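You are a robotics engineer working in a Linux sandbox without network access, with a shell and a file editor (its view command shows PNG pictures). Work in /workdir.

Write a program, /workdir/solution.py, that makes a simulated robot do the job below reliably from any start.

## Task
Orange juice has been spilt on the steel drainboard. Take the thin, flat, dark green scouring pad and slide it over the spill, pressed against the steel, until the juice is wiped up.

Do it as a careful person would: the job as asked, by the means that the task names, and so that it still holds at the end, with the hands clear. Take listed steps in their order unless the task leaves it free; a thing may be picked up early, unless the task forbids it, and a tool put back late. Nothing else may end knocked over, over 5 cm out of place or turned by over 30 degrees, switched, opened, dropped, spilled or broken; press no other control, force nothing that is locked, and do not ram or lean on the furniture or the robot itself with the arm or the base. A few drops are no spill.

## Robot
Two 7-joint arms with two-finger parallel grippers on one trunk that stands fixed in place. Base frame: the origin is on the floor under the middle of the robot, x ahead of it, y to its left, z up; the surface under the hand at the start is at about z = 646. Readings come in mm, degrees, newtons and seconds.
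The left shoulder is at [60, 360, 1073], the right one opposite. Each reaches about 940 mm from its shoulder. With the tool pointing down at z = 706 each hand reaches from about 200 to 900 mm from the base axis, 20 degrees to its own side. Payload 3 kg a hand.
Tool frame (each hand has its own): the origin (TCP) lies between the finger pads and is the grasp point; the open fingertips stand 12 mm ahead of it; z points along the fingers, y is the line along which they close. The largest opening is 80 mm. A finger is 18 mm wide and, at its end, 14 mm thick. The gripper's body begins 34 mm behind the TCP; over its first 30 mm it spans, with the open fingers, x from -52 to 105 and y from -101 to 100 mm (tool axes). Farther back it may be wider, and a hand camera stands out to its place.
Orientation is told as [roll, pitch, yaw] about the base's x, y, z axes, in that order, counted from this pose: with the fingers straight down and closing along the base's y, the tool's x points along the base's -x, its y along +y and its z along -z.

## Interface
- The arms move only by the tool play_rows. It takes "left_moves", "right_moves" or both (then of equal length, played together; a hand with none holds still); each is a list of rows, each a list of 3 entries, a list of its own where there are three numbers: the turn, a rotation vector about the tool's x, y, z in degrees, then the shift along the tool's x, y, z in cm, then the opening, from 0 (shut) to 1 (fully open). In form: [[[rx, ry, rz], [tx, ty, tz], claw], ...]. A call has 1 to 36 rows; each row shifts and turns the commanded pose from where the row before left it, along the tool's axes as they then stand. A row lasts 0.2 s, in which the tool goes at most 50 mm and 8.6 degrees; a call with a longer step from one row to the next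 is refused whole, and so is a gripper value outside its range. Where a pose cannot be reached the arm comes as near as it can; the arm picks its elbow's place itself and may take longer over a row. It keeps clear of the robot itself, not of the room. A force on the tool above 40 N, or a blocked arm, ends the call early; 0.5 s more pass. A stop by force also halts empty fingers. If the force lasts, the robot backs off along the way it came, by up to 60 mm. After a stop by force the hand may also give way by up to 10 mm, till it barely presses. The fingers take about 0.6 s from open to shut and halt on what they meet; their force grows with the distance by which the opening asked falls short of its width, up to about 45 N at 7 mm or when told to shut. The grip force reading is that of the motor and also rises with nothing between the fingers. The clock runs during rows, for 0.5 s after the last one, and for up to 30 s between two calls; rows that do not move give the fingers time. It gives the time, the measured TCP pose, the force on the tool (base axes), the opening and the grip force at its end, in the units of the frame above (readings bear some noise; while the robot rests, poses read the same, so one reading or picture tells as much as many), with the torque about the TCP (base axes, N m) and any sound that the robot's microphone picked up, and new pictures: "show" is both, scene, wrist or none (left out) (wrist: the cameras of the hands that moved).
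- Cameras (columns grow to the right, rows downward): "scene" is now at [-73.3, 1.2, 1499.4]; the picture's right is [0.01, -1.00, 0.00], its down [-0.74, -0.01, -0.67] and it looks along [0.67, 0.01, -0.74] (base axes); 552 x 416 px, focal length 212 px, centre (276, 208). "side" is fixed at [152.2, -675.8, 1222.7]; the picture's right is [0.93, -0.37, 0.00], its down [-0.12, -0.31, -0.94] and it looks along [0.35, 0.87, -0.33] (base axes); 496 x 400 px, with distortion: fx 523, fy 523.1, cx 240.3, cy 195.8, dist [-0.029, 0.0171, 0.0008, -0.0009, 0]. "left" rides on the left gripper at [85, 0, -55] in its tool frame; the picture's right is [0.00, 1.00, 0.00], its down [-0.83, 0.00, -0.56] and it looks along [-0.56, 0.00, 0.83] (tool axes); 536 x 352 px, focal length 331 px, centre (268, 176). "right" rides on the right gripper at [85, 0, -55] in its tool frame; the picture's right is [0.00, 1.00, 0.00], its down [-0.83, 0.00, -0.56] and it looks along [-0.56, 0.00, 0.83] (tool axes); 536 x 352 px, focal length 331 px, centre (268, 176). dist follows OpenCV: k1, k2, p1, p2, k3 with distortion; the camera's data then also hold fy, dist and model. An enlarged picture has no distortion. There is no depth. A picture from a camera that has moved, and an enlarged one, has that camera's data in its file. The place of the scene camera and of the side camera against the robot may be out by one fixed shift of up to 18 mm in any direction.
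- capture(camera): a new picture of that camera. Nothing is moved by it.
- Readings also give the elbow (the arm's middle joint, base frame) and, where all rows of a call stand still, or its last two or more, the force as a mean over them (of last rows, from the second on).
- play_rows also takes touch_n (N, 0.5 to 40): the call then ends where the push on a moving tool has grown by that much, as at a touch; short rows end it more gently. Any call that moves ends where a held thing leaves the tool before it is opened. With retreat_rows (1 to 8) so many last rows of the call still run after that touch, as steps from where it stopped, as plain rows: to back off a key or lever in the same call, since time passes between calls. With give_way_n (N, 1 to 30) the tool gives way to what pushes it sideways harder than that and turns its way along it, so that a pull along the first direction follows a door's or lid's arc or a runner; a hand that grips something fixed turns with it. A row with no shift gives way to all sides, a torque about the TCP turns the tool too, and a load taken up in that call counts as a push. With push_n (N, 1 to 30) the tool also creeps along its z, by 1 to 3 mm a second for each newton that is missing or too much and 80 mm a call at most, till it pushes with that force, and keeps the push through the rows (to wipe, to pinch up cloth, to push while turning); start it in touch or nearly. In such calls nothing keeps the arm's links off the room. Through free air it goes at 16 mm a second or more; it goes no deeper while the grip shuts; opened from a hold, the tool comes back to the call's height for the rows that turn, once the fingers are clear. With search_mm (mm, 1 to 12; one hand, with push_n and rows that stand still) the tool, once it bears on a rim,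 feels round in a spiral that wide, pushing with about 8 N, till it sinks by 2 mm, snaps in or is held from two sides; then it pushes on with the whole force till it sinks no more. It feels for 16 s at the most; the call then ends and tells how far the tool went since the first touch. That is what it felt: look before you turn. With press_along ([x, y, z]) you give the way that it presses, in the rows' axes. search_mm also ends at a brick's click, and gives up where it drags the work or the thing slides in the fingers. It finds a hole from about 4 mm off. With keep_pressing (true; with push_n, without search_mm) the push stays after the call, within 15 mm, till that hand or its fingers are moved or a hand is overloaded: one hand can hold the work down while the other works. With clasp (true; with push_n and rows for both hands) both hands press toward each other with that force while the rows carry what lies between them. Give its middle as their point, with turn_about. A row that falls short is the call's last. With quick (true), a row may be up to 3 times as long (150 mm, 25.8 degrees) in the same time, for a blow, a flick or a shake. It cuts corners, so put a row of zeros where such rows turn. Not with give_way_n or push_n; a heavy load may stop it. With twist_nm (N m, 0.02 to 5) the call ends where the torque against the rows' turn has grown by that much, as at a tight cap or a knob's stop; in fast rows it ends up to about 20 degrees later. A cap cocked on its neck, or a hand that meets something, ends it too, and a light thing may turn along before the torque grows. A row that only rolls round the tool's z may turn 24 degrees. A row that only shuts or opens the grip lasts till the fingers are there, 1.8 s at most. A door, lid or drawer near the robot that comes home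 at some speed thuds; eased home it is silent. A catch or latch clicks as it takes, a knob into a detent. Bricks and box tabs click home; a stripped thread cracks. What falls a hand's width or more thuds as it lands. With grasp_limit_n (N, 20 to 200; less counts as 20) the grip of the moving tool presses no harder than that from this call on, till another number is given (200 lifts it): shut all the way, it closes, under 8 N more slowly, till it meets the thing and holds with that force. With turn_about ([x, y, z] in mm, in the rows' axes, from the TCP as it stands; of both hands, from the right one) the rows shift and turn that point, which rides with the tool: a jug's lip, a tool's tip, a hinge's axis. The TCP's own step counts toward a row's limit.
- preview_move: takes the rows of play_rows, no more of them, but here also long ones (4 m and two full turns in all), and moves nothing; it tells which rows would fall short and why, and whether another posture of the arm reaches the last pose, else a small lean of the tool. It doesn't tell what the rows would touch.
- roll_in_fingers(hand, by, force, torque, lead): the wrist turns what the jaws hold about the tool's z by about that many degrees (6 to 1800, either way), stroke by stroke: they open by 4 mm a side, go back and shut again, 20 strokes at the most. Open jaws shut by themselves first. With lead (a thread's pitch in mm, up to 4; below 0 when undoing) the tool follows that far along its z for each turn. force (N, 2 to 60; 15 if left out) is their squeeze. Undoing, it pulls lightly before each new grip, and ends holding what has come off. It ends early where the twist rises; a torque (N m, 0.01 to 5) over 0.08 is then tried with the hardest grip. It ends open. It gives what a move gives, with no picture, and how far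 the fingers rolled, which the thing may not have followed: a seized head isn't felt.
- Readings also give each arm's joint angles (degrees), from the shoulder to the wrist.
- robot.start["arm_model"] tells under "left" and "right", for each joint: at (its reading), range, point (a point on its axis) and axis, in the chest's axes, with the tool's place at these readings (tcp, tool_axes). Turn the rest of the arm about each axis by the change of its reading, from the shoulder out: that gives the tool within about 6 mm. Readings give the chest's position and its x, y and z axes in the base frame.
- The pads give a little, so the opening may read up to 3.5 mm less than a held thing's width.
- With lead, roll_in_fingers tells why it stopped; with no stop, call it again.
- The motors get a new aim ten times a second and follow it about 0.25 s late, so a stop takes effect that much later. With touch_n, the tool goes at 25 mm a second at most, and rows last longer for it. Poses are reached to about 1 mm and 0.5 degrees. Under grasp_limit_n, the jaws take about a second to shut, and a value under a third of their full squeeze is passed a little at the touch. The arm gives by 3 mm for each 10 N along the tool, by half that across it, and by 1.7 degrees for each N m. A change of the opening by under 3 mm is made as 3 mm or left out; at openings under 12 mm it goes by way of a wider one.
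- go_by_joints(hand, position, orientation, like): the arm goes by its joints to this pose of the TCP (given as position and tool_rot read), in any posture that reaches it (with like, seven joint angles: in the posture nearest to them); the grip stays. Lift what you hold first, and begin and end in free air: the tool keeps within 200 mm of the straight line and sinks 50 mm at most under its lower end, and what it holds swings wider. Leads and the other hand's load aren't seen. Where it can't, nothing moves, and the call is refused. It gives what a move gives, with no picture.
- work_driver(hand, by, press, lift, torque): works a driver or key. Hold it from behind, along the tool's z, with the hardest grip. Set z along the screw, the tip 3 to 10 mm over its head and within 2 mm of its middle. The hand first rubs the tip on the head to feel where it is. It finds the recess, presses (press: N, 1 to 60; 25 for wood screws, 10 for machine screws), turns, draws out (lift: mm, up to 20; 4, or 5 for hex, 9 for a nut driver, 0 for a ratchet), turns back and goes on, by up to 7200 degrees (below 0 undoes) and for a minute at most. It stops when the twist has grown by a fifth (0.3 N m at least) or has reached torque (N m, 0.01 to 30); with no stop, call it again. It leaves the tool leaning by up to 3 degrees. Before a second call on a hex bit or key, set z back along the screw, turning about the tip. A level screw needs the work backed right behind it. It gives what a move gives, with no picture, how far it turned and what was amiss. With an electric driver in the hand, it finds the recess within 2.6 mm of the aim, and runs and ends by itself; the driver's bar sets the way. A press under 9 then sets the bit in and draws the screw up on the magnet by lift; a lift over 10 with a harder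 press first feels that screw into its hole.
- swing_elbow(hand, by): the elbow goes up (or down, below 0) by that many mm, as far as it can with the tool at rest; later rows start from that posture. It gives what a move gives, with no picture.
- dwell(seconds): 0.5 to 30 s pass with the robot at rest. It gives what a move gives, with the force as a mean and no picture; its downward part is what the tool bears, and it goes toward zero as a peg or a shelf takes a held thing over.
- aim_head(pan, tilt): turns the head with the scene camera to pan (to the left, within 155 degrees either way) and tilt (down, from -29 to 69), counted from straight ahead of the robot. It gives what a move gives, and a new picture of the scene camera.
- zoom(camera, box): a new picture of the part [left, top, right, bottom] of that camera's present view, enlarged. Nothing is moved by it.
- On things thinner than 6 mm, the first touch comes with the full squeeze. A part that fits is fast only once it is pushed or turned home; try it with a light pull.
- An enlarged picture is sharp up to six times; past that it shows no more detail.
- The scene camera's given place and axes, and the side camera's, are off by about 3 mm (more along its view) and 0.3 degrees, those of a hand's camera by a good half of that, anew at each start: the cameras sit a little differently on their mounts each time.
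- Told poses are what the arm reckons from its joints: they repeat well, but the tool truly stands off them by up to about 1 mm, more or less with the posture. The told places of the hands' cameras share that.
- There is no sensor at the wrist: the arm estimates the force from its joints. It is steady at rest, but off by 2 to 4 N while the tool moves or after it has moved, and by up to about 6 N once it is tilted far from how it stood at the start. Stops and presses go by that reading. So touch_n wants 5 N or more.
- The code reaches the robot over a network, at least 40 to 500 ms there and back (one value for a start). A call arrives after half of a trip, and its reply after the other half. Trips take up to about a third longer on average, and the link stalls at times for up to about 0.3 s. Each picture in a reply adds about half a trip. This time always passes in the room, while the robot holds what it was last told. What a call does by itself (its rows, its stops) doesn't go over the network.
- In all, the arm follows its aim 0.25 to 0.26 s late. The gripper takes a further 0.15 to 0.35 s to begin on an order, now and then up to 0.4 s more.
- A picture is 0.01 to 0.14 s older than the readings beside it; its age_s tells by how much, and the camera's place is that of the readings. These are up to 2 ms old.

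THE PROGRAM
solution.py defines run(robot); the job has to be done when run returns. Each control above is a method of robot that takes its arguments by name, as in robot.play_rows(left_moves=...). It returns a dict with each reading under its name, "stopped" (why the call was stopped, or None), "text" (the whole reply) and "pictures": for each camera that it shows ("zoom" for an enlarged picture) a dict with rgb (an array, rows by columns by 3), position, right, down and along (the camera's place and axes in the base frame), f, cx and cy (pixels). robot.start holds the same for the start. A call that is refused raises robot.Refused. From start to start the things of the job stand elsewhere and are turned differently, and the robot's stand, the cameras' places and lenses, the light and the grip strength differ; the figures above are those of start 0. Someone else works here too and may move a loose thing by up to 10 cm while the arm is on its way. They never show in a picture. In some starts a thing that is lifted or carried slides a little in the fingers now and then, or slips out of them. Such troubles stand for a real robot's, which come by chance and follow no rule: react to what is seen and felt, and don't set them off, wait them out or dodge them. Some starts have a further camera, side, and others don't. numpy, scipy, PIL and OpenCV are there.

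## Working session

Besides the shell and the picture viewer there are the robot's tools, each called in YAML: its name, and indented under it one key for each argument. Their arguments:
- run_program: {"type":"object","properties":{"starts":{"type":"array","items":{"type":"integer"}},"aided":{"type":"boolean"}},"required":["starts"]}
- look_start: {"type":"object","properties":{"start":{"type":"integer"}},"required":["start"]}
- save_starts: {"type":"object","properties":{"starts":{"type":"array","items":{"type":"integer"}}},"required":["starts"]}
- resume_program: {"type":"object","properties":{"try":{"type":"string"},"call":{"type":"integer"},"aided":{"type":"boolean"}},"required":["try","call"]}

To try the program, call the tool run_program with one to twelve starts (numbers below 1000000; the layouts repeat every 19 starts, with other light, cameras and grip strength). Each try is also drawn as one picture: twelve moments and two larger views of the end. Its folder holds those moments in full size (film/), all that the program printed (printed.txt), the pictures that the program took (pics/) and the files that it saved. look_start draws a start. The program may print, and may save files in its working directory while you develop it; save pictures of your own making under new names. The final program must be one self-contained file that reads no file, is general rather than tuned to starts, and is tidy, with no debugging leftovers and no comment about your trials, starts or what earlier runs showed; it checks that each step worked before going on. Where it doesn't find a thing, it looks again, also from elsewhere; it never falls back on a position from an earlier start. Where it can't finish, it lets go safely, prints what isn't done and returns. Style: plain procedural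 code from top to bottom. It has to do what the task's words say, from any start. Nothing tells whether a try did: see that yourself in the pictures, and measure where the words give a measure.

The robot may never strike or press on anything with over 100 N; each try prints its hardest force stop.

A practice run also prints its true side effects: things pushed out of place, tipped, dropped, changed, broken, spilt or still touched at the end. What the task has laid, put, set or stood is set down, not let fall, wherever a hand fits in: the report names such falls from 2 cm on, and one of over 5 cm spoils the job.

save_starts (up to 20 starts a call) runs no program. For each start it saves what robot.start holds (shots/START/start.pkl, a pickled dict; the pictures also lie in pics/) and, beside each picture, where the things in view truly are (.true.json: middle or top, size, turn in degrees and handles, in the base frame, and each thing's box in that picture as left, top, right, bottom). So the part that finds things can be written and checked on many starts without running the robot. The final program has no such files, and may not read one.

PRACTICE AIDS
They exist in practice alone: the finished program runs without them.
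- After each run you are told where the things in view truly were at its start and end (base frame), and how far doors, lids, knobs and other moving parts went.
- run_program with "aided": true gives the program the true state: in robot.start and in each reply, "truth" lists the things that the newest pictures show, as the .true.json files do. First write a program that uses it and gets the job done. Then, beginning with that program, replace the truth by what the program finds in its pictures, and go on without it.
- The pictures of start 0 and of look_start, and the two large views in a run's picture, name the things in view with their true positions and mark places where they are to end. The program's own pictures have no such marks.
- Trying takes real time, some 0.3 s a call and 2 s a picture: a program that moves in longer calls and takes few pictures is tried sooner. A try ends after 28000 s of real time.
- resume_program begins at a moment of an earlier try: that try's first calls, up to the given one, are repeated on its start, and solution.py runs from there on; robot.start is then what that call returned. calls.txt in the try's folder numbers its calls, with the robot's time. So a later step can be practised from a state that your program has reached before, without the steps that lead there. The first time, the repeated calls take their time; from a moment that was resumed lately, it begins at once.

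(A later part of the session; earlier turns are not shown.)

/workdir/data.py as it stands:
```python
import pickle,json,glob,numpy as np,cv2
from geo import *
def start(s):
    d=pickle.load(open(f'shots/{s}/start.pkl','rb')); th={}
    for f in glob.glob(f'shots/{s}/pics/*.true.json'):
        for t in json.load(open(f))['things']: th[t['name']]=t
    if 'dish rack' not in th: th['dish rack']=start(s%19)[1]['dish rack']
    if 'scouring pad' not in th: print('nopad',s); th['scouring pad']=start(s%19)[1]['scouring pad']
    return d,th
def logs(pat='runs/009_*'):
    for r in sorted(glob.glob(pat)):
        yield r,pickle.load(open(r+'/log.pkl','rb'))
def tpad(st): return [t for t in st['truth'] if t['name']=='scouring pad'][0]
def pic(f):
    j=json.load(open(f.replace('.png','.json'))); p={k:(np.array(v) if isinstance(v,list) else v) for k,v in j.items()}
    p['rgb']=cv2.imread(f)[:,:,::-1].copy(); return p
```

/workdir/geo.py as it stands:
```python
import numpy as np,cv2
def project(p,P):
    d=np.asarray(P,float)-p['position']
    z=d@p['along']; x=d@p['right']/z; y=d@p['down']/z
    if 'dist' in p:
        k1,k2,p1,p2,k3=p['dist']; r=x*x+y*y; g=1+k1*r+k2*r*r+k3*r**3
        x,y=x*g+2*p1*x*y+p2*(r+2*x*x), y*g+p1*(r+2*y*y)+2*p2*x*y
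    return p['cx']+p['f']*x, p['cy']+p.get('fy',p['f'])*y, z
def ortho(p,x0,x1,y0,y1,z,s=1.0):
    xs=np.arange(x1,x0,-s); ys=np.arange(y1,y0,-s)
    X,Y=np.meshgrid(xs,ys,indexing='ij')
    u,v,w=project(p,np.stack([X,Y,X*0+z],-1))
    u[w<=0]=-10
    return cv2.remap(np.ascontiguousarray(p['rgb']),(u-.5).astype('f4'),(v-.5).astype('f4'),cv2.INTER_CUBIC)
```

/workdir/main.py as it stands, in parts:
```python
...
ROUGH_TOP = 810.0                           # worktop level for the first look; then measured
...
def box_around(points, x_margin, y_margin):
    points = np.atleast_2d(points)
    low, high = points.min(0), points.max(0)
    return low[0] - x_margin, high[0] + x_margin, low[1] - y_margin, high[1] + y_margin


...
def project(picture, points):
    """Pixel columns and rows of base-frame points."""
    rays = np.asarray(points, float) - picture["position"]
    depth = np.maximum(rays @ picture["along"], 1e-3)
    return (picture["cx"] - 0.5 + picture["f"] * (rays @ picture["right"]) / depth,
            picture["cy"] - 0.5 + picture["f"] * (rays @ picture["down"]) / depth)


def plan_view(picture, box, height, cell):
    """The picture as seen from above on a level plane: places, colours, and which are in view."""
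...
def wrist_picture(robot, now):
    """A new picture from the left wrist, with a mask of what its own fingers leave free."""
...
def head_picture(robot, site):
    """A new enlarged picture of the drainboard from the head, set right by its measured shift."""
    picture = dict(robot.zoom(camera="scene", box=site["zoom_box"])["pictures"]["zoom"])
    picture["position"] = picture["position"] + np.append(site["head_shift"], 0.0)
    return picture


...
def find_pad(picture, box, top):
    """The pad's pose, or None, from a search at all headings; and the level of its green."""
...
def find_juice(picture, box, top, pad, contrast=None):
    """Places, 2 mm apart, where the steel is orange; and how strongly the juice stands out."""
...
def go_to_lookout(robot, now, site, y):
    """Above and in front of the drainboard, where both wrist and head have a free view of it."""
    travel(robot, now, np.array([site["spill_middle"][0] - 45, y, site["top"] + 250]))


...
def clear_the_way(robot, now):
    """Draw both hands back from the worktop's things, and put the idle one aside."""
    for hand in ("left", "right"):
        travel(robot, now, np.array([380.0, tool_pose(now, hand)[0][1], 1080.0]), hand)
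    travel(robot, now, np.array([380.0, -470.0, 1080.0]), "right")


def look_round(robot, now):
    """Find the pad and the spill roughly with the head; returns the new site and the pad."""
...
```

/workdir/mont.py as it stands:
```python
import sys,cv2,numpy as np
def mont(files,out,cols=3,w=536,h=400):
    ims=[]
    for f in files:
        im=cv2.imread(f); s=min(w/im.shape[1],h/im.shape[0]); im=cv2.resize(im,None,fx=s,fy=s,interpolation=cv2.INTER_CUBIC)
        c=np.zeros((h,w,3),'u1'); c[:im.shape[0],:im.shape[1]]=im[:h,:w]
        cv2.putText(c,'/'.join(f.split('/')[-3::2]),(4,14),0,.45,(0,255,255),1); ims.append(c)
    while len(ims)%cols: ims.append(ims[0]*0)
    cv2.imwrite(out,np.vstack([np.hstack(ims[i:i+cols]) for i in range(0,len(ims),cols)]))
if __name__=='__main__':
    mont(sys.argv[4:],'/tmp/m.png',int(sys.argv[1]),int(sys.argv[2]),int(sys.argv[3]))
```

```bash
cd /workdir && cat > t2.py <<'E'
from data import *
import main as M
np.set_printoptions(suppress=True,precision=2,linewidth=200)
R=[]
for s in range(79):
    d,th=start(s); p=d['pictures']['scene']; k=np.array(th['dish rack']['centre'])
    pad,_=M.find_pad(p,M.REACH_BOX,809)
    j,c=M.find_juice(p,M.box_around(pad[:2],120,320),809,pad)
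    m=np.median(j,0)
    pl,rgb,seen=M.plan_view(p,M.box_around(m,12,12),800,2.)
    J=np.median(rgb.reshape(-1,3),0)
    pl,rgb,seen=M.plan_view(p,M.box_around(m+[0,60],50,12),800,2.)
    S=np.median(rgb.reshape(-1,3),0)
    R.append(np.r_[s,J,S,c,len(j),S[0]/S[2]])
R=np.array(R)
for name,col in (('steel G',5),('contrast',7),('cast',9)):
    o=R[np.argsort(R[:,col])]
    print(name); print(o[:5]); print(o[-5:])
E
python3 t2.py
```

```text
steel G
[[ 42.   108.69  67.84  33.36  49.5   40.28  29.19  53.69 864.     1.7 ]
 [ 58.   108.42  71.35  38.57  48.19  41.29  33.25  54.14 883.     1.45]
 [ 60.   119.4   75.19  39.01  51.1   43.89  32.7   58.66 844.     1.56]
 [ 24.   119.05  76.19  39.41  53.44  44.58  34.07  57.96 868.     1.57]
 [  5.   124.74  79.1   40.64  53.38  44.63  34.22  62.02 850.     1.56]]
[[ 23.   205.37 161.85 101.95 114.68 105.44  89.4   80.29 792.     1.28]
 [ 30.   219.66 163.57  98.37 132.19 108.67  82.39  71.74 886.     1.6 ]
 [ 53.   212.19 157.18  92.17 126.86 109.29  86.86  81.34 892.     1.46]
 [ 34.   214.72 168.99 109.3  124.26 110.51  91.86  74.33 838.     1.35]
 [ 11.   227.67 174.61 102.78 136.8  115.36  86.19  76.98 892.     1.59]]
contrast
[[ 42.   108.69  67.84  33.36  49.5   40.28  29.19  53.69 864.     1.7 ]
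 [ 58.   108.42  71.35  38.57  48.19  41.29  33.25  54.14 883.     1.45]
 [ 40.   113.5   73.31  39.04  56.95  48.15  37.8   55.97 868.     1.51]
 [ 24.   119.05  76.19  39.41  53.44  44.58  34.07  57.96 868.     1.57]
 [ 74.   118.2   77.53  41.94  56.32  47.58  37.35  58.63 873.     1.51]]
[[ 76.   198.09 141.96  78.88 105.62  88.11  66.48  82.79 863.     1.59]
 [  2.   182.22 123.5   62.4   97.55  79.72  58.36  83.75 843.     1.67]
 [ 64.   183.67 128.73  72.83  91.96  79.24  64.76  85.52 893.     1.42]
 [ 27.   200.83 138.36  72.27 102.24  82.92  62.27  86.85 853.     1.64]
 [ 75.   223.13 150.05  82.3  115.12  96.49  77.7  101.62 859.     1.48]]
cast
[[ 23.   205.37 161.85 101.95 114.68 105.44  89.4   80.29 792.     1.28]
 [ 18.   125.22  85.99  50.08  57.75  51.99  44.2   62.29 885.     1.31]
 [ 66.   174.   125.84  77.14  85.56  75.65  64.43  74.91 853.     1.33]
 [ 34.   214.72 168.99 109.3  124.26 110.51  91.86  74.33 838.     1.35]
 [ 36.   159.46 112.27  66.03  79.2   69.19  58.39  73.91 858.     1.36]]
[[ 70.   164.76 109.05  55.73  87.86  70.47  52.41  75.42 857.     1.68]
 [ 48.   125.82  78.07  39.84  60.89  48.59  35.94  62.35 871.     1.69]
 [ 42.   108.69  67.84  33.36  49.5   40.28  29.19  53.69 864.     1.7 ]
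 [ 29.   195.53 140.24  72.5  113.07  94.07  66.33  76.7  877.     1.7 ]
 [ 21.   122.27  76.6   37.29  60.9   49.22  35.08  59.87 903.     1.74]]
```

```bash
cd /workdir && cat > collect.py <<'E'


def run(robot):
    now = dict(robot.start)
    clear_the_way(robot, now)
    site, pad = look_round(robot, now)
    go_to_lookout(robot, now, site, pad[1])
    wrist_picture(robot, now)
    picture = robot.capture(camera="scene")["pictures"]["scene"]
    head_picture(robot, site)
    m = site["spill_middle"]
    box = box_around([[m[0], pad[1]], m], 60, 75)
    columns, rows = project(picture, [[x, y, ROUGH_TOP] for x in box[:2] for y in box[2:]])
    robot.zoom(camera="scene", box=[int(columns.min()), int(rows.min()), int(columns.max()), int(rows.max())])
    c=(columns.mean(),rows.mean())
    robot.zoom(camera="scene", box=[int(c[0]-138), int(max(c[1]-104,0)), int(c[0]+138), int(c[1]+104)])
E
cat main.py collect.py > solution.py
```

```text
(no output)
```

run_program:
  starts: [11,23,30,34,42,58,21,29]
  aided: true

```text
start 11: the program ran to its end; ended at 9 s after 10 calls; force stops 0; side effects: scouring pad was laid on the spill, not wiped over it; picture: runs/012_start11/film.png
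truly, at the start (base frame, mm): scouring pad middle [477.0, 97.0, 805.0], turned 53.0 degrees; vacuum flask middle [673.0, 159.0, 967.0], turned 153.0 degrees; small bowl middle [649.0, -72.0, 901.0], turned -91.0 degrees; cup peg middle [592.0, 148.0, 886.0], turned -90.0 degrees; deep plate middle [711.0, -45.0, 941.0], turned -86.0 degrees; heater spout middle [770.0, -267.0, 940.0], turned to 0.0 degrees (shut 0.0, open 16.0); drip tray spout middle [702.0, -160.0, 805.0], turned to -0.0 degrees (shut -30.0, open 30.0); deep plate middle [750.0, -44.0, 943.0], turned -87.0 degrees; food tub middle [740.0, 131.0, 898.0], turned -90.0 degrees; flask cap middle [680.0, 103.0, 849.0], turned -90.0 degrees; lid middle [826.0, -203.0, 928.0], turned -70.0 degrees; bottle brush middle [801.0, 192.0, 914.0], turned -22.0 degrees; hot water lever middle [782.0, -202.0, 1171.0], turned to 0.0 degrees (shut 0.0, open 80.0); dish rack middle [720.0, 32.0, 903.0], turned -90.0 degrees; washing-up liquid bottle middle [826.0, -203.0, 866.0], turned -70.0 degrees; water temperature dial middle [787.0, -92.0, 1160.0], turned to -15.0 degrees (shut -55.0, open 55.0)
truly, at the end (base frame, mm): scouring pad middle [477.0, 97.0, 805.0], turned 53.0 degrees; cup peg middle [592.0, 148.0, 886.0], turned -90.0 degrees; vacuum flask middle [673.0, 159.0, 967.0], turned 153.0 degrees; small bowl middle [649.0, -72.0, 901.0], turned -91.0 degrees; flask cap middle [680.0, 103.0, 849.0], turned -90.0 degrees; deep plate middle [711.0, -45.0, 941.0], turned -86.0 degrees; dish rack middle [720.0, 32.0, 903.0], turned -90.0 degrees; food tub middle [740.0, 131.0, 898.0], turned -90.0 degrees; deep plate middle [750.0, -44.0, 943.0], turned -87.0 degrees; drip tray middle [710.0, 30.0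, 817.0], turned -90.0 degrees; bottle brush middle [801.0, 192.0, 914.0], turned -22.0 degrees; top sink drawer middle [564.0, 30.0, 666.0], slid to 0.0 (shut 0.0, open 340.0); water temperature dial middle [787.0, -92.0, 1160.0], turned to -15.0 degrees (shut -55.0, open 55.0)
truly, parts that move: heater spout turns from 0 (shut) to 16 (open) degrees: 0 at the start, 0 to 0 on the way, 0 at the end; drip tray spout turns from -30 (shut) to 30 (open) degrees: -0 at the start, -0 to -0 on the way, -0 at the end; hot water lever turns from 0 (shut) to 80 (open) degrees: 0 at the start, 0 to 0 on the way, 0 at the end; water temperature dial turns from -55 (shut) to 55 (open) degrees: -15 at the start, -15 to -15 on the way, -15 at the end; top sink drawer slides from 0 (shut) to 340 (open) mm: 0 at the start, 0 to 0 on the way, 0 at the end

start 23: the program ran to its end; ended at 16 s after 10 calls; force stops 0; side effects: scouring pad was laid on the spill, not wiped over it; picture: runs/012_start23/film.png
truly, at the start (base frame, mm): scouring pad middle [468.0, 71.0, 805.0], turned -180.0 degrees; vacuum flask middle [673.0, 159.0, 967.0], turned 153.0 degrees; small bowl middle [649.0, -72.0, 901.0], turned -91.0 degrees; cup peg middle [592.0, 148.0, 886.0], turned -90.0 degrees; deep plate middle [711.0, -45.0, 941.0], turned -86.0 degrees; deep plate middle [750.0, -44.0, 943.0], turned -87.0 degrees; heater spout middle [770.0, -267.0, 940.0], turned to 0.0 degrees (shut 0.0, open 16.0); food tub middle [740.0, 131.0, 898.0], turned -90.0 degrees; drip tray spout middle [702.0, -160.0, 805.0], turned to -0.0 degrees (shut -30.0, open 30.0); flask cap middle [680.0, 103.0, 849.0], turned -90.0 degrees; bottle brush middle [801.0, 192.0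, 914.0], turned -22.0 degrees; water temperature dial middle [787.0, -92.0, 1160.0], turned to -15.0 degrees (shut -55.0, open 55.0); dish rack middle [720.0, 32.0, 903.0], turned -90.0 degrees; washing-up liquid bottle middle [826.0, -203.0, 866.0], turned -70.0 degrees; spray trigger middle [900.0, 250.0, 1056.0], turned to -0.0 degrees (shut 0.0, open 24.0); drip tray middle [710.0, 30.0, 817.0], turned -90.0 degrees
truly, at the end (base frame, mm): scouring pad middle [468.0, 71.0, 805.0], turned -180.0 degrees; cup peg middle [592.0, 148.0, 886.0], turned -90.0 degrees; vacuum flask middle [673.0, 159.0, 967.0], turned 153.0 degrees; small bowl middle [649.0, -72.0, 901.0], turned -91.0 degrees; flask cap middle [680.0, 103.0, 849.0], turned -90.0 degrees; deep plate middle [711.0, -45.0, 941.0], turned -86.0 degrees; dish rack middle [720.0, 32.0, 903.0], turned -90.0 degrees; food tub middle [740.0, 131.0, 898.0], turned -90.0 degrees; deep plate middle [750.0, -44.0, 943.0], turned -87.0 degrees; drip tray middle [710.0, 30.0, 817.0], turned -90.0 degrees; bottle brush middle [801.0, 192.0, 914.0], turned -22.0 degrees; water temperature dial middle [787.0, -92.0, 1160.0], turned to -15.0 degrees (shut -55.0, open 55.0); top sink drawer middle [564.0, 30.0, 666.0], slid to 0.0 (shut 0.0, open 340.0); drip tray spout middle [702.0, -160.0, 805.0], turned to -0.0 degrees (shut -30.0, open 30.0)
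truly, parts that move: heater spout turns from 0 (shut) to 16 (open) degrees: 0 at the start, 0 to 0 on the way, 0 at the end; drip tray spout turns from -30 (shut) to 30 (open) degrees: -0 at the start, -0 to -0 on the way, -0 at the end; water temperature dial turns from -55 (shut) to 55 (open) degrees: -15 at the start, -15 to -15 on the way, -15 at the end; spray trigger turns from 0 (shut) to 24 (open) degrees: -0 at the start, -0 to -0 on the way, -0 at the end; top sink drawer slides from 0 (shut) to 340 (open) mm: 0 at the start, 0 to 0 on the way, 0 at the end

start 30: the program ran to its end; ended at 10 s after 10 calls; force stops 0; side effects: scouring pad was laid on the spill, not wiped over it; picture: runs/012_start30/film.png
truly, at the start (base frame, mm): scouring pad middle [477.0, 97.0, 805.0], turned 53.0 degrees; vacuum flask middle [673.0, 159.0, 967.0], turned 153.0 degrees; cup peg middle [592.0, 148.0, 886.0], turned -90.0 degrees; small bowl middle [649.0, -72.0, 901.0], turned -91.0 degrees; food tub middle [740.0, 131.0, 898.0], turned -90.0 degrees; deep plate middle [711.0, -45.0, 941.0], turned -86.0 degrees; heater spout middle [770.0, -267.0, 940.0], turned to 0.0 degrees (shut 0.0, open 16.0); hot water lever middle [782.0, -202.0, 1171.0], turned to 0.0 degrees (shut 0.0, open 80.0); bottle brush middle [801.0, 192.0, 914.0], turned -22.0 degrees; flask cap middle [680.0, 103.0, 849.0], turned -90.0 degrees; deep plate middle [750.0, -44.0, 943.0], turned -87.0 degrees; spray trigger middle [900.0, 250.0, 1056.0], turned to -0.0 degrees (shut 0.0, open 24.0); water temperature dial middle [787.0, -92.0, 1160.0], turned to -15.0 degrees (shut -55.0, open 55.0); drip tray spout middle [702.0, -160.0, 805.0], turned to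 -0.0 degrees (shut -30.0, open 30.0); spray bottle middle [900.0, 206.0, 988.0], turned -90.0 degrees; straw brush middle [768.0, 559.0, 857.0], turned -28.0 degrees
truly, at the end (base frame, mm): scouring pad middle [477.0, 97.0, 805.0], turned 53.0 degrees; cup peg middle [592.0, 148.0, 886.0], turned -90.0 degrees; vacuum flask middle [673.0, 159.0, 967.0], turned 153.0 degrees; small bowl middle [649.0, -72.0, 901.0], turned -91.0 degrees; flask cap middle [680.0, 103.0, 849.0], turned -90.0 degrees; deep plate middle [711.0, -45.0, 941.0], turned -86.0 degrees; dish rack middle [720.0, 32.0, 903.0], turned -90.0 degrees; food tub middle [740.0, 131.0, 898.0], turned -90.0 degrees; deep plate middle [750.0, -44.0, 943.0], turned -87.0 degrees; drip tray middle [710.0, 30.0, 817.0], turned -90.0 degrees; bottle brush middle [801.0, 192.0, 914.0], turned -22.0 degrees; water temperature dial middle [787.0, -92.0, 1160.0], turned to -15.0 degrees (shut -55.0, open 55.0); top sink drawer middle [564.0, 30.0, 666.0], slid to 0.0 (shut 0.0, open 340.0)
truly, parts that move: heater spout turns from 0 (shut) to 16 (open) degrees: 0 at the start, 0 to 0 on the way, 0 at the end; hot water lever turns from 0 (shut) to 80 (open) degrees: 0 at the start, 0 to 0 on the way, 0 at the end; spray trigger turns from 0 (shut) to 24 (open) degrees: -0 at the start, -0 to -0 on the way, -0 at the end; water temperature dial turns from -55 (shut) to 55 (open) degrees: -15 at the start, -15 to -15 on the way, -15 at the end; drip tray spout turns from -30 (shut) to 30 (open) degrees: -0 at the start, -0 to -0 on the way, -0 at the end; heater gas cock turns from 0 (shut) to 90 (open) degrees: 90 at the start, 90 to 90 on the way, 90 at the end; water stop valve turns from 0 (shut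) to 90 (open) degrees: 90 at the start, 90 to 90 on the way, 90 at the end; top sink drawer slides from 0 (shut) to 340 (open) mm: 0 at the start, 0 to 0 on the way, 0 at the end

start 34: the program ran to its end; ended at 9 s after 10 calls; force stops 0; side effects: scouring pad was laid on the spill, not wiped over it; picture: runs/012_start34/film.png
truly, at the start (base frame, mm): scouring pad middle [475.0, 74.0, 805.0], turned -8.0 degrees; vacuum flask middle [673.0, 110.0, 967.0], turned 153.0 degrees; small bowl middle [649.0, -122.0, 901.0], turned -91.0 degrees; cup peg middle [592.0, 98.0, 886.0], turned -90.0 degrees; deep plate middle [711.0, -95.0, 941.0], turned -86.0 degrees; deep plate middle [750.0, -94.0, 943.0], turned -87.0 degrees; food tub middle [740.0, 81.0, 898.0], turned -90.0 degrees; drip tray spout middle [702.0, -209.0, 805.0], turned to -0.0 degrees (shut -30.0, open 30.0); flask cap middle [680.0, 53.0, 849.0], turned -90.0 degrees; heater spout middle [770.0, -317.0, 940.0], turned to 0.0 degrees (shut 0.0, open 16.0); dish rack middle [720.0, -18.0, 903.0], turned -90.0 degrees; bottle brush middle [801.0, 142.0, 914.0], turned -22.0 degrees; hot water lever middle [782.0, -252.0, 1171.0], turned to 0.0 degrees (shut 0.0, open 80.0); water temperature dial middle [787.0, -142.0, 1160.0], turned to -15.0 degrees (shut -55.0, open 55.0); drip tray middle [710.0, -19.0, 817.0], turned -90.0 degrees; washing-up liquid bottle middle [826.0, -252.0, 866.0], turned -70.0 degrees
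truly, at the end (base frame, mm): scouring pad middle [475.0, 74.0, 805.0], turned -8.0 degrees; cup peg middle [592.0, 98.0, 886.0], turned -90.0 degrees; vacuum flask middle [673.0, 110.0, 967.0], turned 153.0 degrees; flask cap middle [680.0, 53.0, 849.0], turned -90.0 degrees; small bowl middle [649.0, -122.0, 901.0], turned -91.0 degrees; deep plate middle [711.0, -95.0, 941.0], turned -86.0 degrees; food tub middle [740.0, 81.0, 898.0], turned -90.0 degrees; dish rack middle [720.0, -18.0, 903.0], turned -90.0 degrees; deep plate middle [750.0, -94.0, 943.0], turned -87.0 degrees; drip tray middle [710.0, -19.0, 817.0], turned -90.0 degrees; bottle brush middle [801.0, 142.0, 914.0], turned -22.0 degrees; top sink drawer middle [564.0, -20.0, 666.0], slid to 0.0 (shut 0.0, open 340.0); water temperature dial middle [787.0, -142.0, 1160.0], turned to -15.0 degrees (shut -55.0, open 55.0); heater spout middle [770.0, -317.0, 940.0], turned to 0.0 degrees (shut 0.0, open 16.0)
truly, parts that move: drip tray spout turns from -30 (shut) to 30 (open) degrees: -0 at the start, -0 to -0 on the way, -0 at the end; heater spout turns from 0 (shut) to 16 (open) degrees: 0 at the start, 0 to 0 on the way, 0 at the end; hot water lever turns from 0 (shut) to 80 (open) degrees: 0 at the start, 0 to 0 on the way, 0 at the end; water temperature dial turns from -55 (shut) to 55 (open) degrees: -15 at the start, -15 to -15 on the way, -15 at the end; top sink drawer slides from 0 (shut) to 340 (open) mm: 0 at the start, 0 to 0 on the way, 0 at the end

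start 42: the program ran to its end; ended at 16 s after 10 calls; force stops 0; side effects: scouring pad was laid on the spill, not wiped over it; picture: runs/012_start42/film.png
truly, at the start (base frame, mm): scouring pad middle [468.0, 71.0, 805.0], turned -180.0 degrees; vacuum flask middle [673.0, 159.0, 967.0], turned 153.0 degrees; cup peg middle [592.0, 148.0, 886.0], turned -90.0 degrees; small bowl middle [649.0, -72.0, 901.0], turned -91.0 degrees; food tub middle [740.0, 131.0, 898.0], turned -90.0 degrees; heater spout middle [770.0, -267.0, 940.0], turned to 0.0 degrees (shut 0.0, open 16.0); deep plate middle [711.0, -45.0, 941.0], turned -86.0 degrees; hot water lever middle [782.0, -202.0, 1171.0], turned to 0.0 degrees (shut 0.0, open 80.0); flask cap middle [680.0, 103.0, 849.0], turned -90.0 degrees; deep plate middle [750.0, -44.0, 943.0], turned -87.0 degrees; drip tray spout middle [702.0, -160.0, 805.0], turned to -0.0 degrees (shut -30.0, open 30.0); bottle brush middle [801.0, 192.0, 914.0], turned -22.0 degrees; water temperature dial middle [787.0, -92.0, 1160.0], turned to -15.0 degrees (shut -55.0, open 55.0); dish rack middle [720.0, 32.0, 903.0], turned -90.0 degrees; washing-up liquid bottle middle [826.0, -203.0, 866.0], turned -70.0 degrees; spray bottle middle [900.0, 206.0, 988.0], turned -90.0 degrees
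truly, at the end (base frame, mm): scouring pad middle [468.0, 71.0, 805.0], turned -180.0 degrees; cup peg middle [592.0, 148.0, 886.0], turned -90.0 degrees; vacuum flask middle [673.0, 159.0, 967.0], turned 153.0 degrees; small bowl middle [649.0, -72.0, 901.0], turned -91.0 degrees; deep plate middle [711.0, -45.0, 941.0], turned -86.0 degrees; flask cap middle [680.0, 103.0, 849.0], turned -90.0 degrees; dish rack middle [720.0, 32.0, 903.0], turned -90.0 degrees; food tub middle [740.0, 131.0, 898.0], turned -90.0 degrees; deep plate middle [750.0, -44.0, 943.0], turned -87.0 degrees; drip tray middle [710.0, 30.0, 817.0], turned -90.0 degrees; water temperature dial middle [787.0, -92.0, 1160.0], turned to -15.0 degrees (shut -55.0, open 55.0); top sink drawer middle [564.0, 30.0, 666.0], slid to 0.0 (shut 0.0, open 340.0); bottle brush middle [801.0, 192.0, 914.0], turned -22.0 degrees; drip tray spout middle [702.0, -160.0, 805.0], turned to -0.0 degrees (shut -30.0, open 30.0)
truly, parts that move: heater spout turns from 0 (shut) to 16 (open) degrees: 0 at the start, 0 to 0 on the way, 0 at the end; hot water lever turns from 0 (shut) to 80 (open) degrees: 0 at the start, 0 to 0 on the way, 0 at the end; drip tray spout turns from -30 (shut) to 30 (open) degrees: -0 at the start, -0 to -0 on the way, -0 at the end; water temperature dial turns from -55 (shut) to 55 (open) degrees: -15 at the start, -15 to -15 on the way, -15 at the end; heater gas cock turns from 0 (shut) to 90 (open) degrees: 90 at the start, 90 to 90 on the way, 90 at the end; water stop valve turns from 0 (shut) to 90 (open) degrees: 90 at the start, 90 to 90 on the way, 90 at the end; top sink drawer slides from 0 (shut) to 340 (open) mm: 0 at the start, 0 to 0 on the way, 0 at the end

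start 58: the program ran to its end; ended at 14 s after 10 calls; force stops 0; side effects: scouring pad was laid on the spill, not wiped over it; picture: runs/012_start58/film.png
truly, at the start (base frame, mm): scouring pad middle [479.0, 140.0, 805.0], turned -66.0 degrees; cup peg middle [592.0, 198.0, 886.0], turned -90.0 degrees; small bowl middle [649.0, -22.0, 901.0], turned -91.0 degrees; vacuum flask middle [673.0, 209.0, 967.0], turned 153.0 degrees; heater spout middle [770.0, -217.0, 940.0], turned to 0.0 degrees (shut 0.0, open 16.0); deep plate middle [711.0, 5.0, 941.0], turned -86.0 degrees; drip tray spout middle [702.0, -110.0, 805.0], turned to -0.0 degrees (shut -30.0, open 30.0); deep plate middle [750.0, 6.0, 943.0], turned -87.0 degrees; hot water lever middle [782.0, -152.0, 1171.0], turned to 0.0 degrees (shut 0.0, open 80.0); flask cap middle [680.0, 153.0, 849.0], turned -90.0 degrees; food tub middle [740.0, 181.0, 898.0], turned -90.0 degrees; washing-up liquid bottle middle [826.0, -153.0, 866.0], turned -70.0 degrees; water temperature dial middle [787.0, -42.0, 1160.0], turned to -15.0 degrees (shut -55.0, open 55.0); dish rack middle [720.0, 82.0, 903.0], turned -90.0 degrees; bottle brush middle [801.0, 242.0, 914.0], turned -22.0 degrees; water stop valve middle [872.0, -330.0, 1055.0], turned to 90.0 degrees (shut 0.0, open 90.0)
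truly, at the end (base frame, mm): scouring pad middle [479.0, 140.0, 805.0], turned -66.0 degrees; cup peg middle [592.0, 198.0, 886.0], turned -90.0 degrees; vacuum flask middle [673.0, 209.0, 967.0], turned 153.0 degrees; small bowl middle [649.0, -22.0, 901.0], turned -91.0 degrees; flask cap middle [680.0, 153.0, 849.0], turned -90.0 degrees; deep plate middle [711.0, 5.0, 941.0], turned -86.0 degrees; dish rack middle [720.0, 82.0, 903.0], turned -90.0 degrees; food tub middle [740.0, 181.0, 898.0], turned -90.0 degrees; deep plate middle [750.0, 6.0, 943.0], turned -87.0 degrees; drip tray middle [710.0, 80.0, 817.0], turned -90.0 degrees; bottle brush middle [801.0, 242.0, 914.0], turned -22.0 degrees; water temperature dial middle [787.0, -42.0, 1160.0], turned to -15.0 degrees (shut -55.0, open 55.0); top sink drawer middle [564.0, 80.0, 666.0], slid to 0.0 (shut 0.0, open 340.0); sponge middle [520.0, -785.0, 816.0]; drip tray spout middle [702.0, -110.0, 805.0], turned to -0.0 degrees (shut -30.0, open 30.0)
truly, parts that move: heater spout turns from 0 (shut) to 16 (open) degrees: 0 at the start, 0 to 0 on the way, 0 at the end; drip tray spout turns from -30 (shut) to 30 (open) degrees: -0 at the start, -0 to -0 on the way, -0 at the end; hot water lever turns from 0 (shut) to 80 (open) degrees: 0 at the start, 0 to 0 on the way, 0 at the end; water temperature dial turns from -55 (shut) to 55 (open) degrees: -15 at the start, -15 to -15 on the way, -15 at the end; water stop valve turns from 0 (shut) to 90 (open) degrees: 90 at the start, 90 to 90 on the way, 90 at the end; top sink drawer slides from 0 (shut) to 340 (open) mm: 0 at the start, 0 to 0 on the way, 0 at the end

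start 21: the program ran to its end; ended at 9 s after 10 calls; force stops 0; side effects: scouring pad was laid on the spill, not wiped over it; picture: runs/012_start21/film.png
truly, at the start (base frame, mm): scouring pad middle [428.0, 105.0, 805.0], turned 76.0 degrees; vacuum flask middle [623.0, 159.0, 967.0], turned 153.0 degrees; heater spout middle [720.0, -267.0, 940.0], turned to 0.0 degrees (shut 0.0, open 16.0); small bowl middle [599.0, -72.0, 901.0], turned -91.0 degrees; deep plate middle [661.0, -45.0, 941.0], turned -86.0 degrees; drip tray spout middle [652.0, -160.0, 805.0], turned to -0.0 degrees (shut -30.0, open 30.0); deep plate middle [700.0, -44.0, 943.0], turned -87.0 degrees; hot water lever middle [732.0, -202.0, 1171.0], turned to 0.0 degrees (shut 0.0, open 80.0); cup peg middle [542.0, 148.0, 886.0], turned -90.0 degrees; food tub middle [690.0, 131.0, 898.0], turned -90.0 degrees; washing-up liquid bottle middle [776.0, -203.0, 866.0], turned -70.0 degrees; bottle brush middle [751.0, 192.0, 914.0], turned -22.0 degrees; water temperature dial middle [737.0, -92.0, 1160.0], turned to -15.0 degrees (shut -55.0, open 55.0); spray bottle middle [850.0, 206.0, 988.0], turned -90.0 degrees; flask cap middle [630.0, 103.0, 849.0], turned -90.0 degrees; dish rack middle [670.0, 32.0, 903.0], turned -90.0 degrees
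truly, at the end (base frame, mm): scouring pad middle [428.0, 105.0, 805.0], turned 76.0 degrees; cup peg middle [542.0, 148.0, 886.0], turned -90.0 degrees; vacuum flask middle [623.0, 159.0, 967.0], turned 153.0 degrees; small bowl middle [599.0, -72.0, 901.0], turned -91.0 degrees; flask cap middle [630.0, 103.0, 849.0], turned -90.0 degrees; deep plate middle [661.0, -45.0, 941.0], turned -86.0 degrees; dish rack middle [670.0, 32.0, 903.0], turned -90.0 degrees; food tub middle [690.0, 131.0, 898.0], turned -90.0 degrees; deep plate middle [700.0, -44.0, 943.0], turned -87.0 degrees; drip tray middle [660.0, 30.0, 817.0], turned -90.0 degrees; bottle brush middle [751.0, 192.0, 914.0], turned -22.0 degrees; water temperature dial middle [737.0, -92.0, 1160.0], turned to -15.0 degrees (shut -55.0, open 55.0); heater spout middle [720.0, -267.0, 940.0], turned to 0.0 degrees (shut 0.0, open 16.0); top sink drawer middle [514.0, 30.0, 666.0], slid to 0.0 (shut 0.0, open 340.0); cold water lever middle [810.0, -570.0, 1046.0], turned to 0.0 degrees (shut 0.0, open 80.0)
truly, parts that move: heater spout turns from 0 (shut) to 16 (open) degrees: 0 at the start, 0 to 0 on the way, 0 at the end; drip tray spout turns from -30 (shut) to 30 (open) degrees: -0 at the start, -0 to -0 on the way, -0 at the end; hot water lever turns from 0 (shut) to 80 (open) degrees: 0 at the start, 0 to 0 on the way, 0 at the end; water temperature dial turns from -55 (shut) to 55 (open) degrees: -15 at the start, -15 to -15 on the way, -15 at the end; cold water lever turns from 0 (shut) to 80 (open) degrees: 0 at the start, 0 to 0 on the way, 0 at the end; top sink drawer slides from 0 (shut) to 340 (open) mm: 0 at the start, 0 to 0 on the way, 0 at the end

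start 29: the program ran to its end; ended at 10 s after 10 calls; force stops 0; side effects: scouring pad was laid on the spill, not wiped over it; picture: runs/012_start29/film.png
truly, at the start (base frame, mm): scouring pad middle [508.0, 108.0, 805.0], turned 102.0 degrees; vacuum flask middle [673.0, 159.0, 967.0], turned 153.0 degrees; cup peg middle [592.0, 148.0, 886.0], turned -90.0 degrees; small bowl middle [649.0, -72.0, 901.0], turned -91.0 degrees; heater spout middle [770.0, -267.0, 940.0], turned to 0.0 degrees (shut 0.0, open 16.0); deep plate middle [711.0, -45.0, 941.0], turned -86.0 degrees; food tub middle [740.0, 131.0, 898.0], turned -90.0 degrees; deep plate middle [750.0, -44.0, 943.0], turned -87.0 degrees; drip tray spout middle [702.0, -160.0, 805.0], turned to -0.0 degrees (shut -30.0, open 30.0); flask cap middle [680.0, 103.0, 849.0], turned -90.0 degrees; bottle brush middle [801.0, 192.0, 914.0], turned -22.0 degrees; hot water lever middle [782.0, -202.0, 1171.0], turned to 0.0 degrees (shut 0.0, open 80.0); water temperature dial middle [787.0, -92.0, 1160.0], turned to -15.0 degrees (shut -55.0, open 55.0); spray trigger middle [900.0, 250.0, 1056.0], turned to -0.0 degrees (shut 0.0, open 24.0); washing-up liquid bottle middle [826.0, -203.0, 866.0], turned -70.0 degrees; dish rack middle [720.0, 32.0, 903.0], turned -90.0 degrees
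truly, at the end (base frame, mm): scouring pad middle [508.0, 108.0, 805.0], turned 102.0 degrees; cup peg middle [592.0, 148.0, 886.0], turned -90.0 degrees; vacuum flask middle [673.0, 159.0, 967.0], turned 153.0 degrees; small bowl middle [649.0, -72.0, 901.0], turned -91.0 degrees; flask cap middle [680.0, 103.0, 849.0], turned -90.0 degrees; deep plate middle [711.0, -45.0, 941.0], turned -86.0 degrees; dish rack middle [720.0, 32.0, 903.0], turned -90.0 degrees; food tub middle [740.0, 131.0, 898.0], turned -90.0 degrees; deep plate middle [750.0, -44.0, 943.0], turned -87.0 degrees; drip tray middle [710.0, 30.0, 817.0], turned -90.0 degrees; bottle brush middle [801.0, 192.0, 914.0], turned -22.0 degrees; water temperature dial middle [787.0, -92.0, 1160.0], turned to -15.0 degrees (shut -55.0, open 55.0); top sink drawer middle [564.0, 30.0, 666.0], slid to 0.0 (shut 0.0, open 340.0); drip tray spout middle [702.0, -160.0, 805.0], turned to -0.0 degrees (shut -30.0, open 30.0)
truly, parts that move: heater spout turns from 0 (shut) to 16 (open) degrees: 0 at the start, 0 to 0 on the way, 0 at the end; drip tray spout turns from -30 (shut) to 30 (open) degrees: -0 at the start, -0 to -0 on the way, -0 at the end; hot water lever turns from 0 (shut) to 80 (open) degrees: 0 at the start, 0 to 0 on the way, 0 at the end; water temperature dial turns from -55 (shut) to 55 (open) degrees: -15 at the start, -15 to -15 on the way, -15 at the end; spray trigger turns from 0 (shut) to 24 (open) degrees: -0 at the start, -0 to -0 on the way, -0 at the end; top sink drawer slides from 0 (shut) to 340 (open) mm: 0 at the start, 0 to 0 on the way, 0 at the end
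```

```bash
cd /workdir && ls runs/012_start11/pics/*.png && python3 mont.py 5 380 286 $(for s in 11 23 30 42 21; do ls runs/012_start$s/pics/*.png | tail -5; done)
```

```text
runs/012_start11/pics/000_left.png
runs/012_start11/pics/000_right.png
runs/012_start11/pics/000_scene.png
runs/012_start11/pics/000_side.png
runs/012_start11/pics/005_scene.png
runs/012_start11/pics/007_left.png
runs/012_start11/pics/008_scene.png
runs/012_start11/pics/009_zoom.png
runs/012_start11/pics/010_zoom.png
runs/012_start11/pics/011_zoom.png
```

View /tmp/m.png

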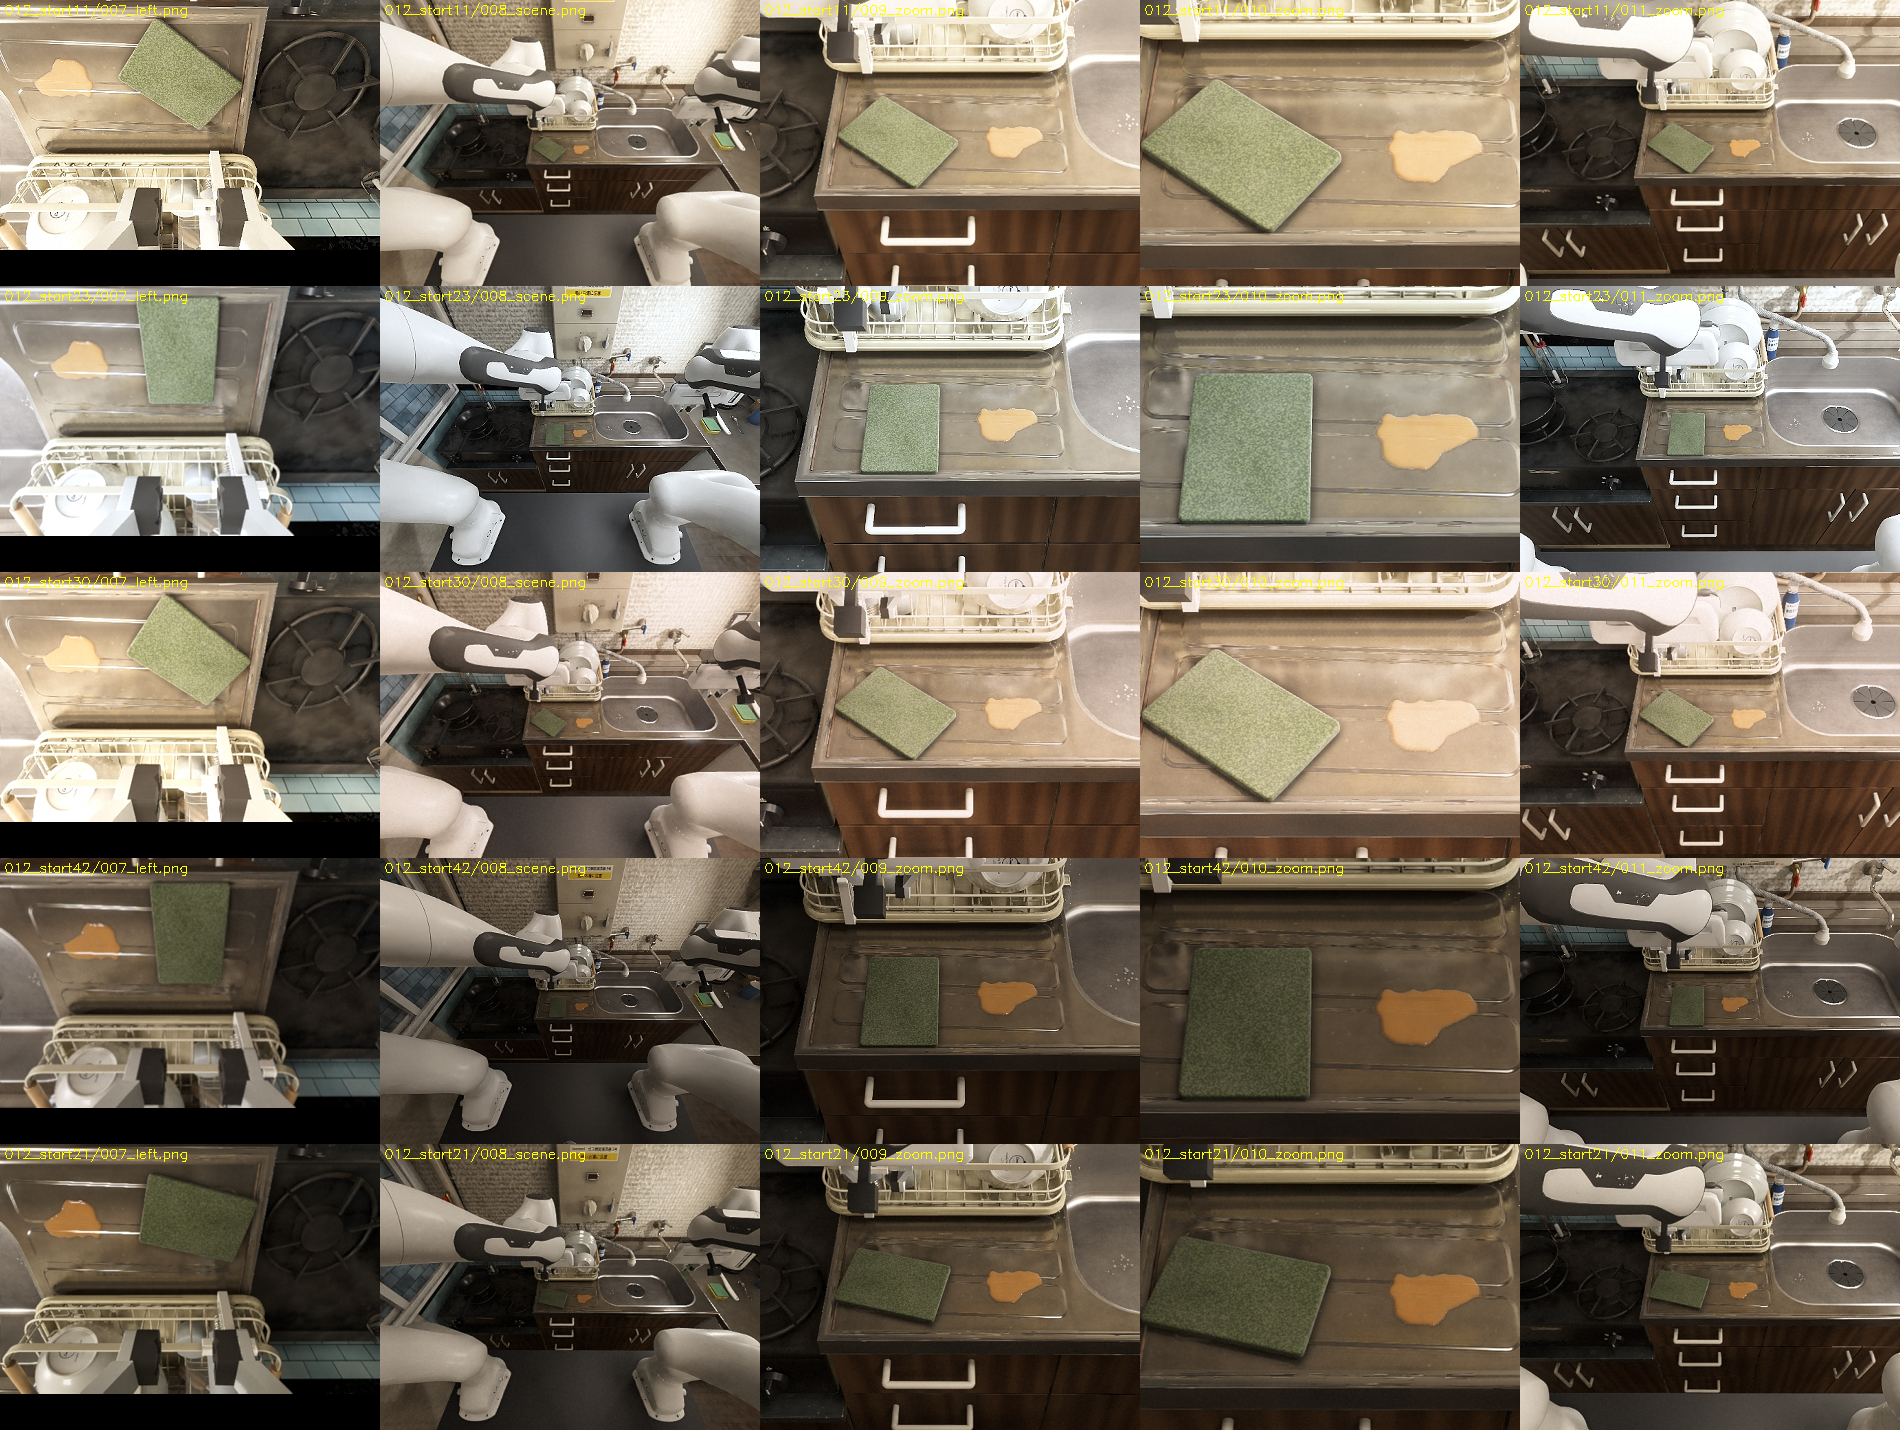

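```bash
cd /workdir && cat > t3.py <<'E'
from data import *
import main as M
np.set_printoptions(suppress=True,precision=2,linewidth=200)
R=[]
for r in sorted(glob.glob('runs/012_*')):
    fs=sorted(glob.glob(r+'/pics/*.png'))[-5:]
    p=pic(fs[1]); pad,_=M.find_pad(p,M.REACH_BOX,809)
    j,c=M.find_juice(p,M.box_around(pad[:2],120,320),809,pad); m=np.median(j,0)
    for f in fs[1:]:
        p=pic(f)
        J=np.median(M.plan_view(p,M.box_around(m,10,10),800,2.)[1].reshape(-1,3),0)
        S=np.median(M.plan_view(p,M.box_around(m+[0,55],40,8),800,2.)[1].reshape(-1,3),0)
        def L(v,g): u=(v/256)**g; return np.log(u/(1-u))/g
        def E(v,g): u=(v/256)**g; return np.log(-np.log(1-u))/g
        print(f[9:],J.round(),S.round(),'logit1',L(J,1)-L(S,1),'logit2.2',L(J,2.2)-L(S,2.2),'R-B %.2f'%((L(J,1)-L(S,1))@[1,0,-1]),'%.2f'%((L(J,2.2)-L(S,2.2))@[1,0,-1]), p['rgb'].mean().round(),np.percentile(p['rgb'],99))
E
python3 t3.py
```

```text
start11/pics/008_scene.png [195. 138.  75.] [114.  94.  70.] logit1 [1.39 0.71 0.1 ] logit2.2 [0.82 0.47 0.07] R-B 1.29 0.75 128.0 252.0
start11/pics/009_zoom.png [246. 215. 166.] [187. 163. 129.] logit1 [2.23 1.1  0.58] logit2.2 [1.1  0.59 0.35] R-B 1.64 0.74 127.0 254.0
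start11/pics/010_zoom.png [246. 214. 163.] [184. 161. 127.] logit1 [2.25 1.1  0.57] logit2.2 [1.11 0.59 0.35] R-B 1.67 0.76 143.0 252.0
start11/pics/011_zoom.png [229. 179. 111.] [151. 129.  99.] logit1 [1.79 0.83 0.2 ] logit2.2 [0.95 0.49 0.14] R-B 1.58 0.81 109.0 254.0
start21/pics/008_scene.png [123.  78.  39.] [63. 52. 37.] logit1 [1.03 0.53 0.05] logit2.2 [0.74 0.42 0.04] R-B 0.98 0.70 82.0 204.0
start21/pics/009_zoom.png [166. 113.  57.] [94. 77. 56.] logit1 [1.17 0.6  0.02] logit2.2 [0.74 0.43 0.02] R-B 1.14 0.73 62.0 202.0
start21/pics/010_zoom.png [166. 112.  56.] [93. 76. 55.] logit1 [1.16 0.61 0.02] logit2.2 [0.74 0.43 0.01] R-B 1.15 0.73 67.0 180.0
start21/pics/011_zoom.png [164. 111.  56.] [91. 75. 54.] logit1 [1.18 0.61 0.04] logit2.2 [0.75 0.44 0.03] R-B 1.13 0.72 74.0 226.0
start23/pics/008_scene.png [176. 133.  79.] [96. 88. 74.] logit1 [1.3  0.72 0.1 ] logit2.2 [0.81 0.49 0.07] R-B 1.20 0.74 126.0 255.0
start23/pics/009_zoom.png [236. 207. 156.] [165. 155. 136.] logit1 [1.89 1.01 0.33] logit2.2 [0.97 0.55 0.2 ] R-B 1.56 0.77 120.0 255.0
start23/pics/010_zoom.png [230. 194. 138.] [154. 143. 125.] logit1 [1.75 0.91 0.21] logit2.2 [0.92 0.51 0.13] R-B 1.55 0.79 130.0 247.0
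start23/pics/011_zoom.png [219. 179. 119.] [139. 129. 112.] logit1 [1.59 0.82 0.11] logit2.2 [0.87 0.48 0.07] R-B 1.48 0.80 111.0 255.0
start29/pics/008_scene.png [186. 132.  68.] [105.  87.  62.] logit1 [1.35 0.73 0.12] logit2.2 [0.82 0.5  0.1 ] R-B 1.23 0.72 116.0 238.0
start29/pics/009_zoom.png [234. 198. 139.] [172. 149. 114.] logit1 [1.63 0.89 0.4 ] logit2.2 [0.84 0.5  0.25] R-B 1.24 0.58 116.0 243.0
start29/pics/010_zoom.png [230. 189. 125.] [166. 143. 108.] logit1 [1.59 0.81 0.27] logit2.2 [0.83 0.46 0.18] R-B 1.32 0.64 121.0 239.0
start29/pics/011_zoom.png [222. 173. 105.] [148. 126.  94.] logit1 [1.57 0.78 0.17] logit2.2 [0.85 0.47 0.12] R-B 1.40 0.73 99.0 244.0
start30/pics/008_scene.png [190. 132.  71.] [113.  91.  69.] logit1 [1.29 0.66 0.05] logit2.2 [0.77 0.45 0.04] R-B 1.24 0.73 122.0 248.0
start30/pics/009_zoom.png [243. 207. 163.] [186. 159. 127.] logit1 [1.95 0.97 0.57] logit2.2 [0.97 0.53 0.35] R-B 1.38 0.62 124.0 249.0
start30/pics/010_zoom.png [248. 222. 192.] [204. 175. 144.] logit1 [2.02 1.1  0.84] logit2.2 [0.97 0.58 0.48] R-B 1.17 0.50 154.0 250.0
start30/pics/011_zoom.png [238. 194. 140.] [174. 146. 116.] logit1 [1.83 0.86 0.38] logit2.2 [0.93 0.48 0.24] R-B 1.45 0.69 116.0 253.0
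start34/pics/008_scene.png [175. 127.  74.] [97. 84. 69.] logit1 [1.28 0.7  0.1 ] logit2.2 [0.8  0.48 0.08] R-B 1.17 0.72 116.0 243.0
start34/pics/009_zoom.png [234. 197. 143.] [164. 148. 127.] logit1 [1.8  0.89 0.26] logit2.2 [0.93 0.5  0.16] R-B 1.55 0.77 115.0 248.0
start34/pics/010_zoom.png [240. 210. 164.] [178. 163. 140.] logit1 [1.86 0.98 0.38] logit2.2 [0.94 0.53 0.23] R-B 1.48 0.71 137.0 249.0
start34/pics/011_zoom.png [227. 186. 128.] [152. 136. 117.] logit1 [1.7  0.85 0.18] logit2.2 [0.9  0.49 0.11] R-B 1.52 0.79 110.0 249.0
start42/pics/008_scene.png [108.  67.  34.] [53. 43. 32.] logit1 [1.04 0.57 0.07] logit2.2 [0.78 0.46 0.06] R-B 0.97 0.72 74.0 196.0
start42/pics/009_zoom.png [149. 101.  52.] [81. 66. 49.] logit1 [1.1  0.62 0.07] logit2.2 [0.74 0.46 0.05] R-B 1.04 0.68 55.0 181.0
start42/pics/010_zoom.png [149. 101.  52.] [81. 67. 49.] logit1 [1.1  0.62 0.06] logit2.2 [0.73 0.45 0.05] R-B 1.04 0.69 62.0 162.0
start42/pics/011_zoom.png [149. 101.  52.] [81. 66. 49.] logit1 [1.1  0.62 0.06] logit2.2 [0.73 0.46 0.05] R-B 1.03 0.68 67.0 213.0
start58/pics/008_scene.png [107.  69.  37.] [50. 43. 35.] logit1 [1.07 0.61 0.06] logit2.2 [0.81 0.5  0.05] R-B 1.01 0.76 75.0 186.0
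start58/pics/009_zoom.png [143.  99.  54.] [76. 65. 52.] logit1 [1.09 0.63 0.05] logit2.2 [0.74 0.47 0.04] R-B 1.04 0.70 55.0 183.0
start58/pics/010_zoom.png [143.  99.  54.] [77. 65. 52.] logit1 [1.08 0.61 0.04] logit2.2 [0.74 0.46 0.03] R-B 1.04 0.70 59.0 157.0
start58/pics/011_zoom.png [143.  99.  54.] [75. 64. 51.] logit1 [1.11 0.65 0.07] logit2.2 [0.76 0.48 0.06] R-B 1.04 0.70 64.0 209.0
```

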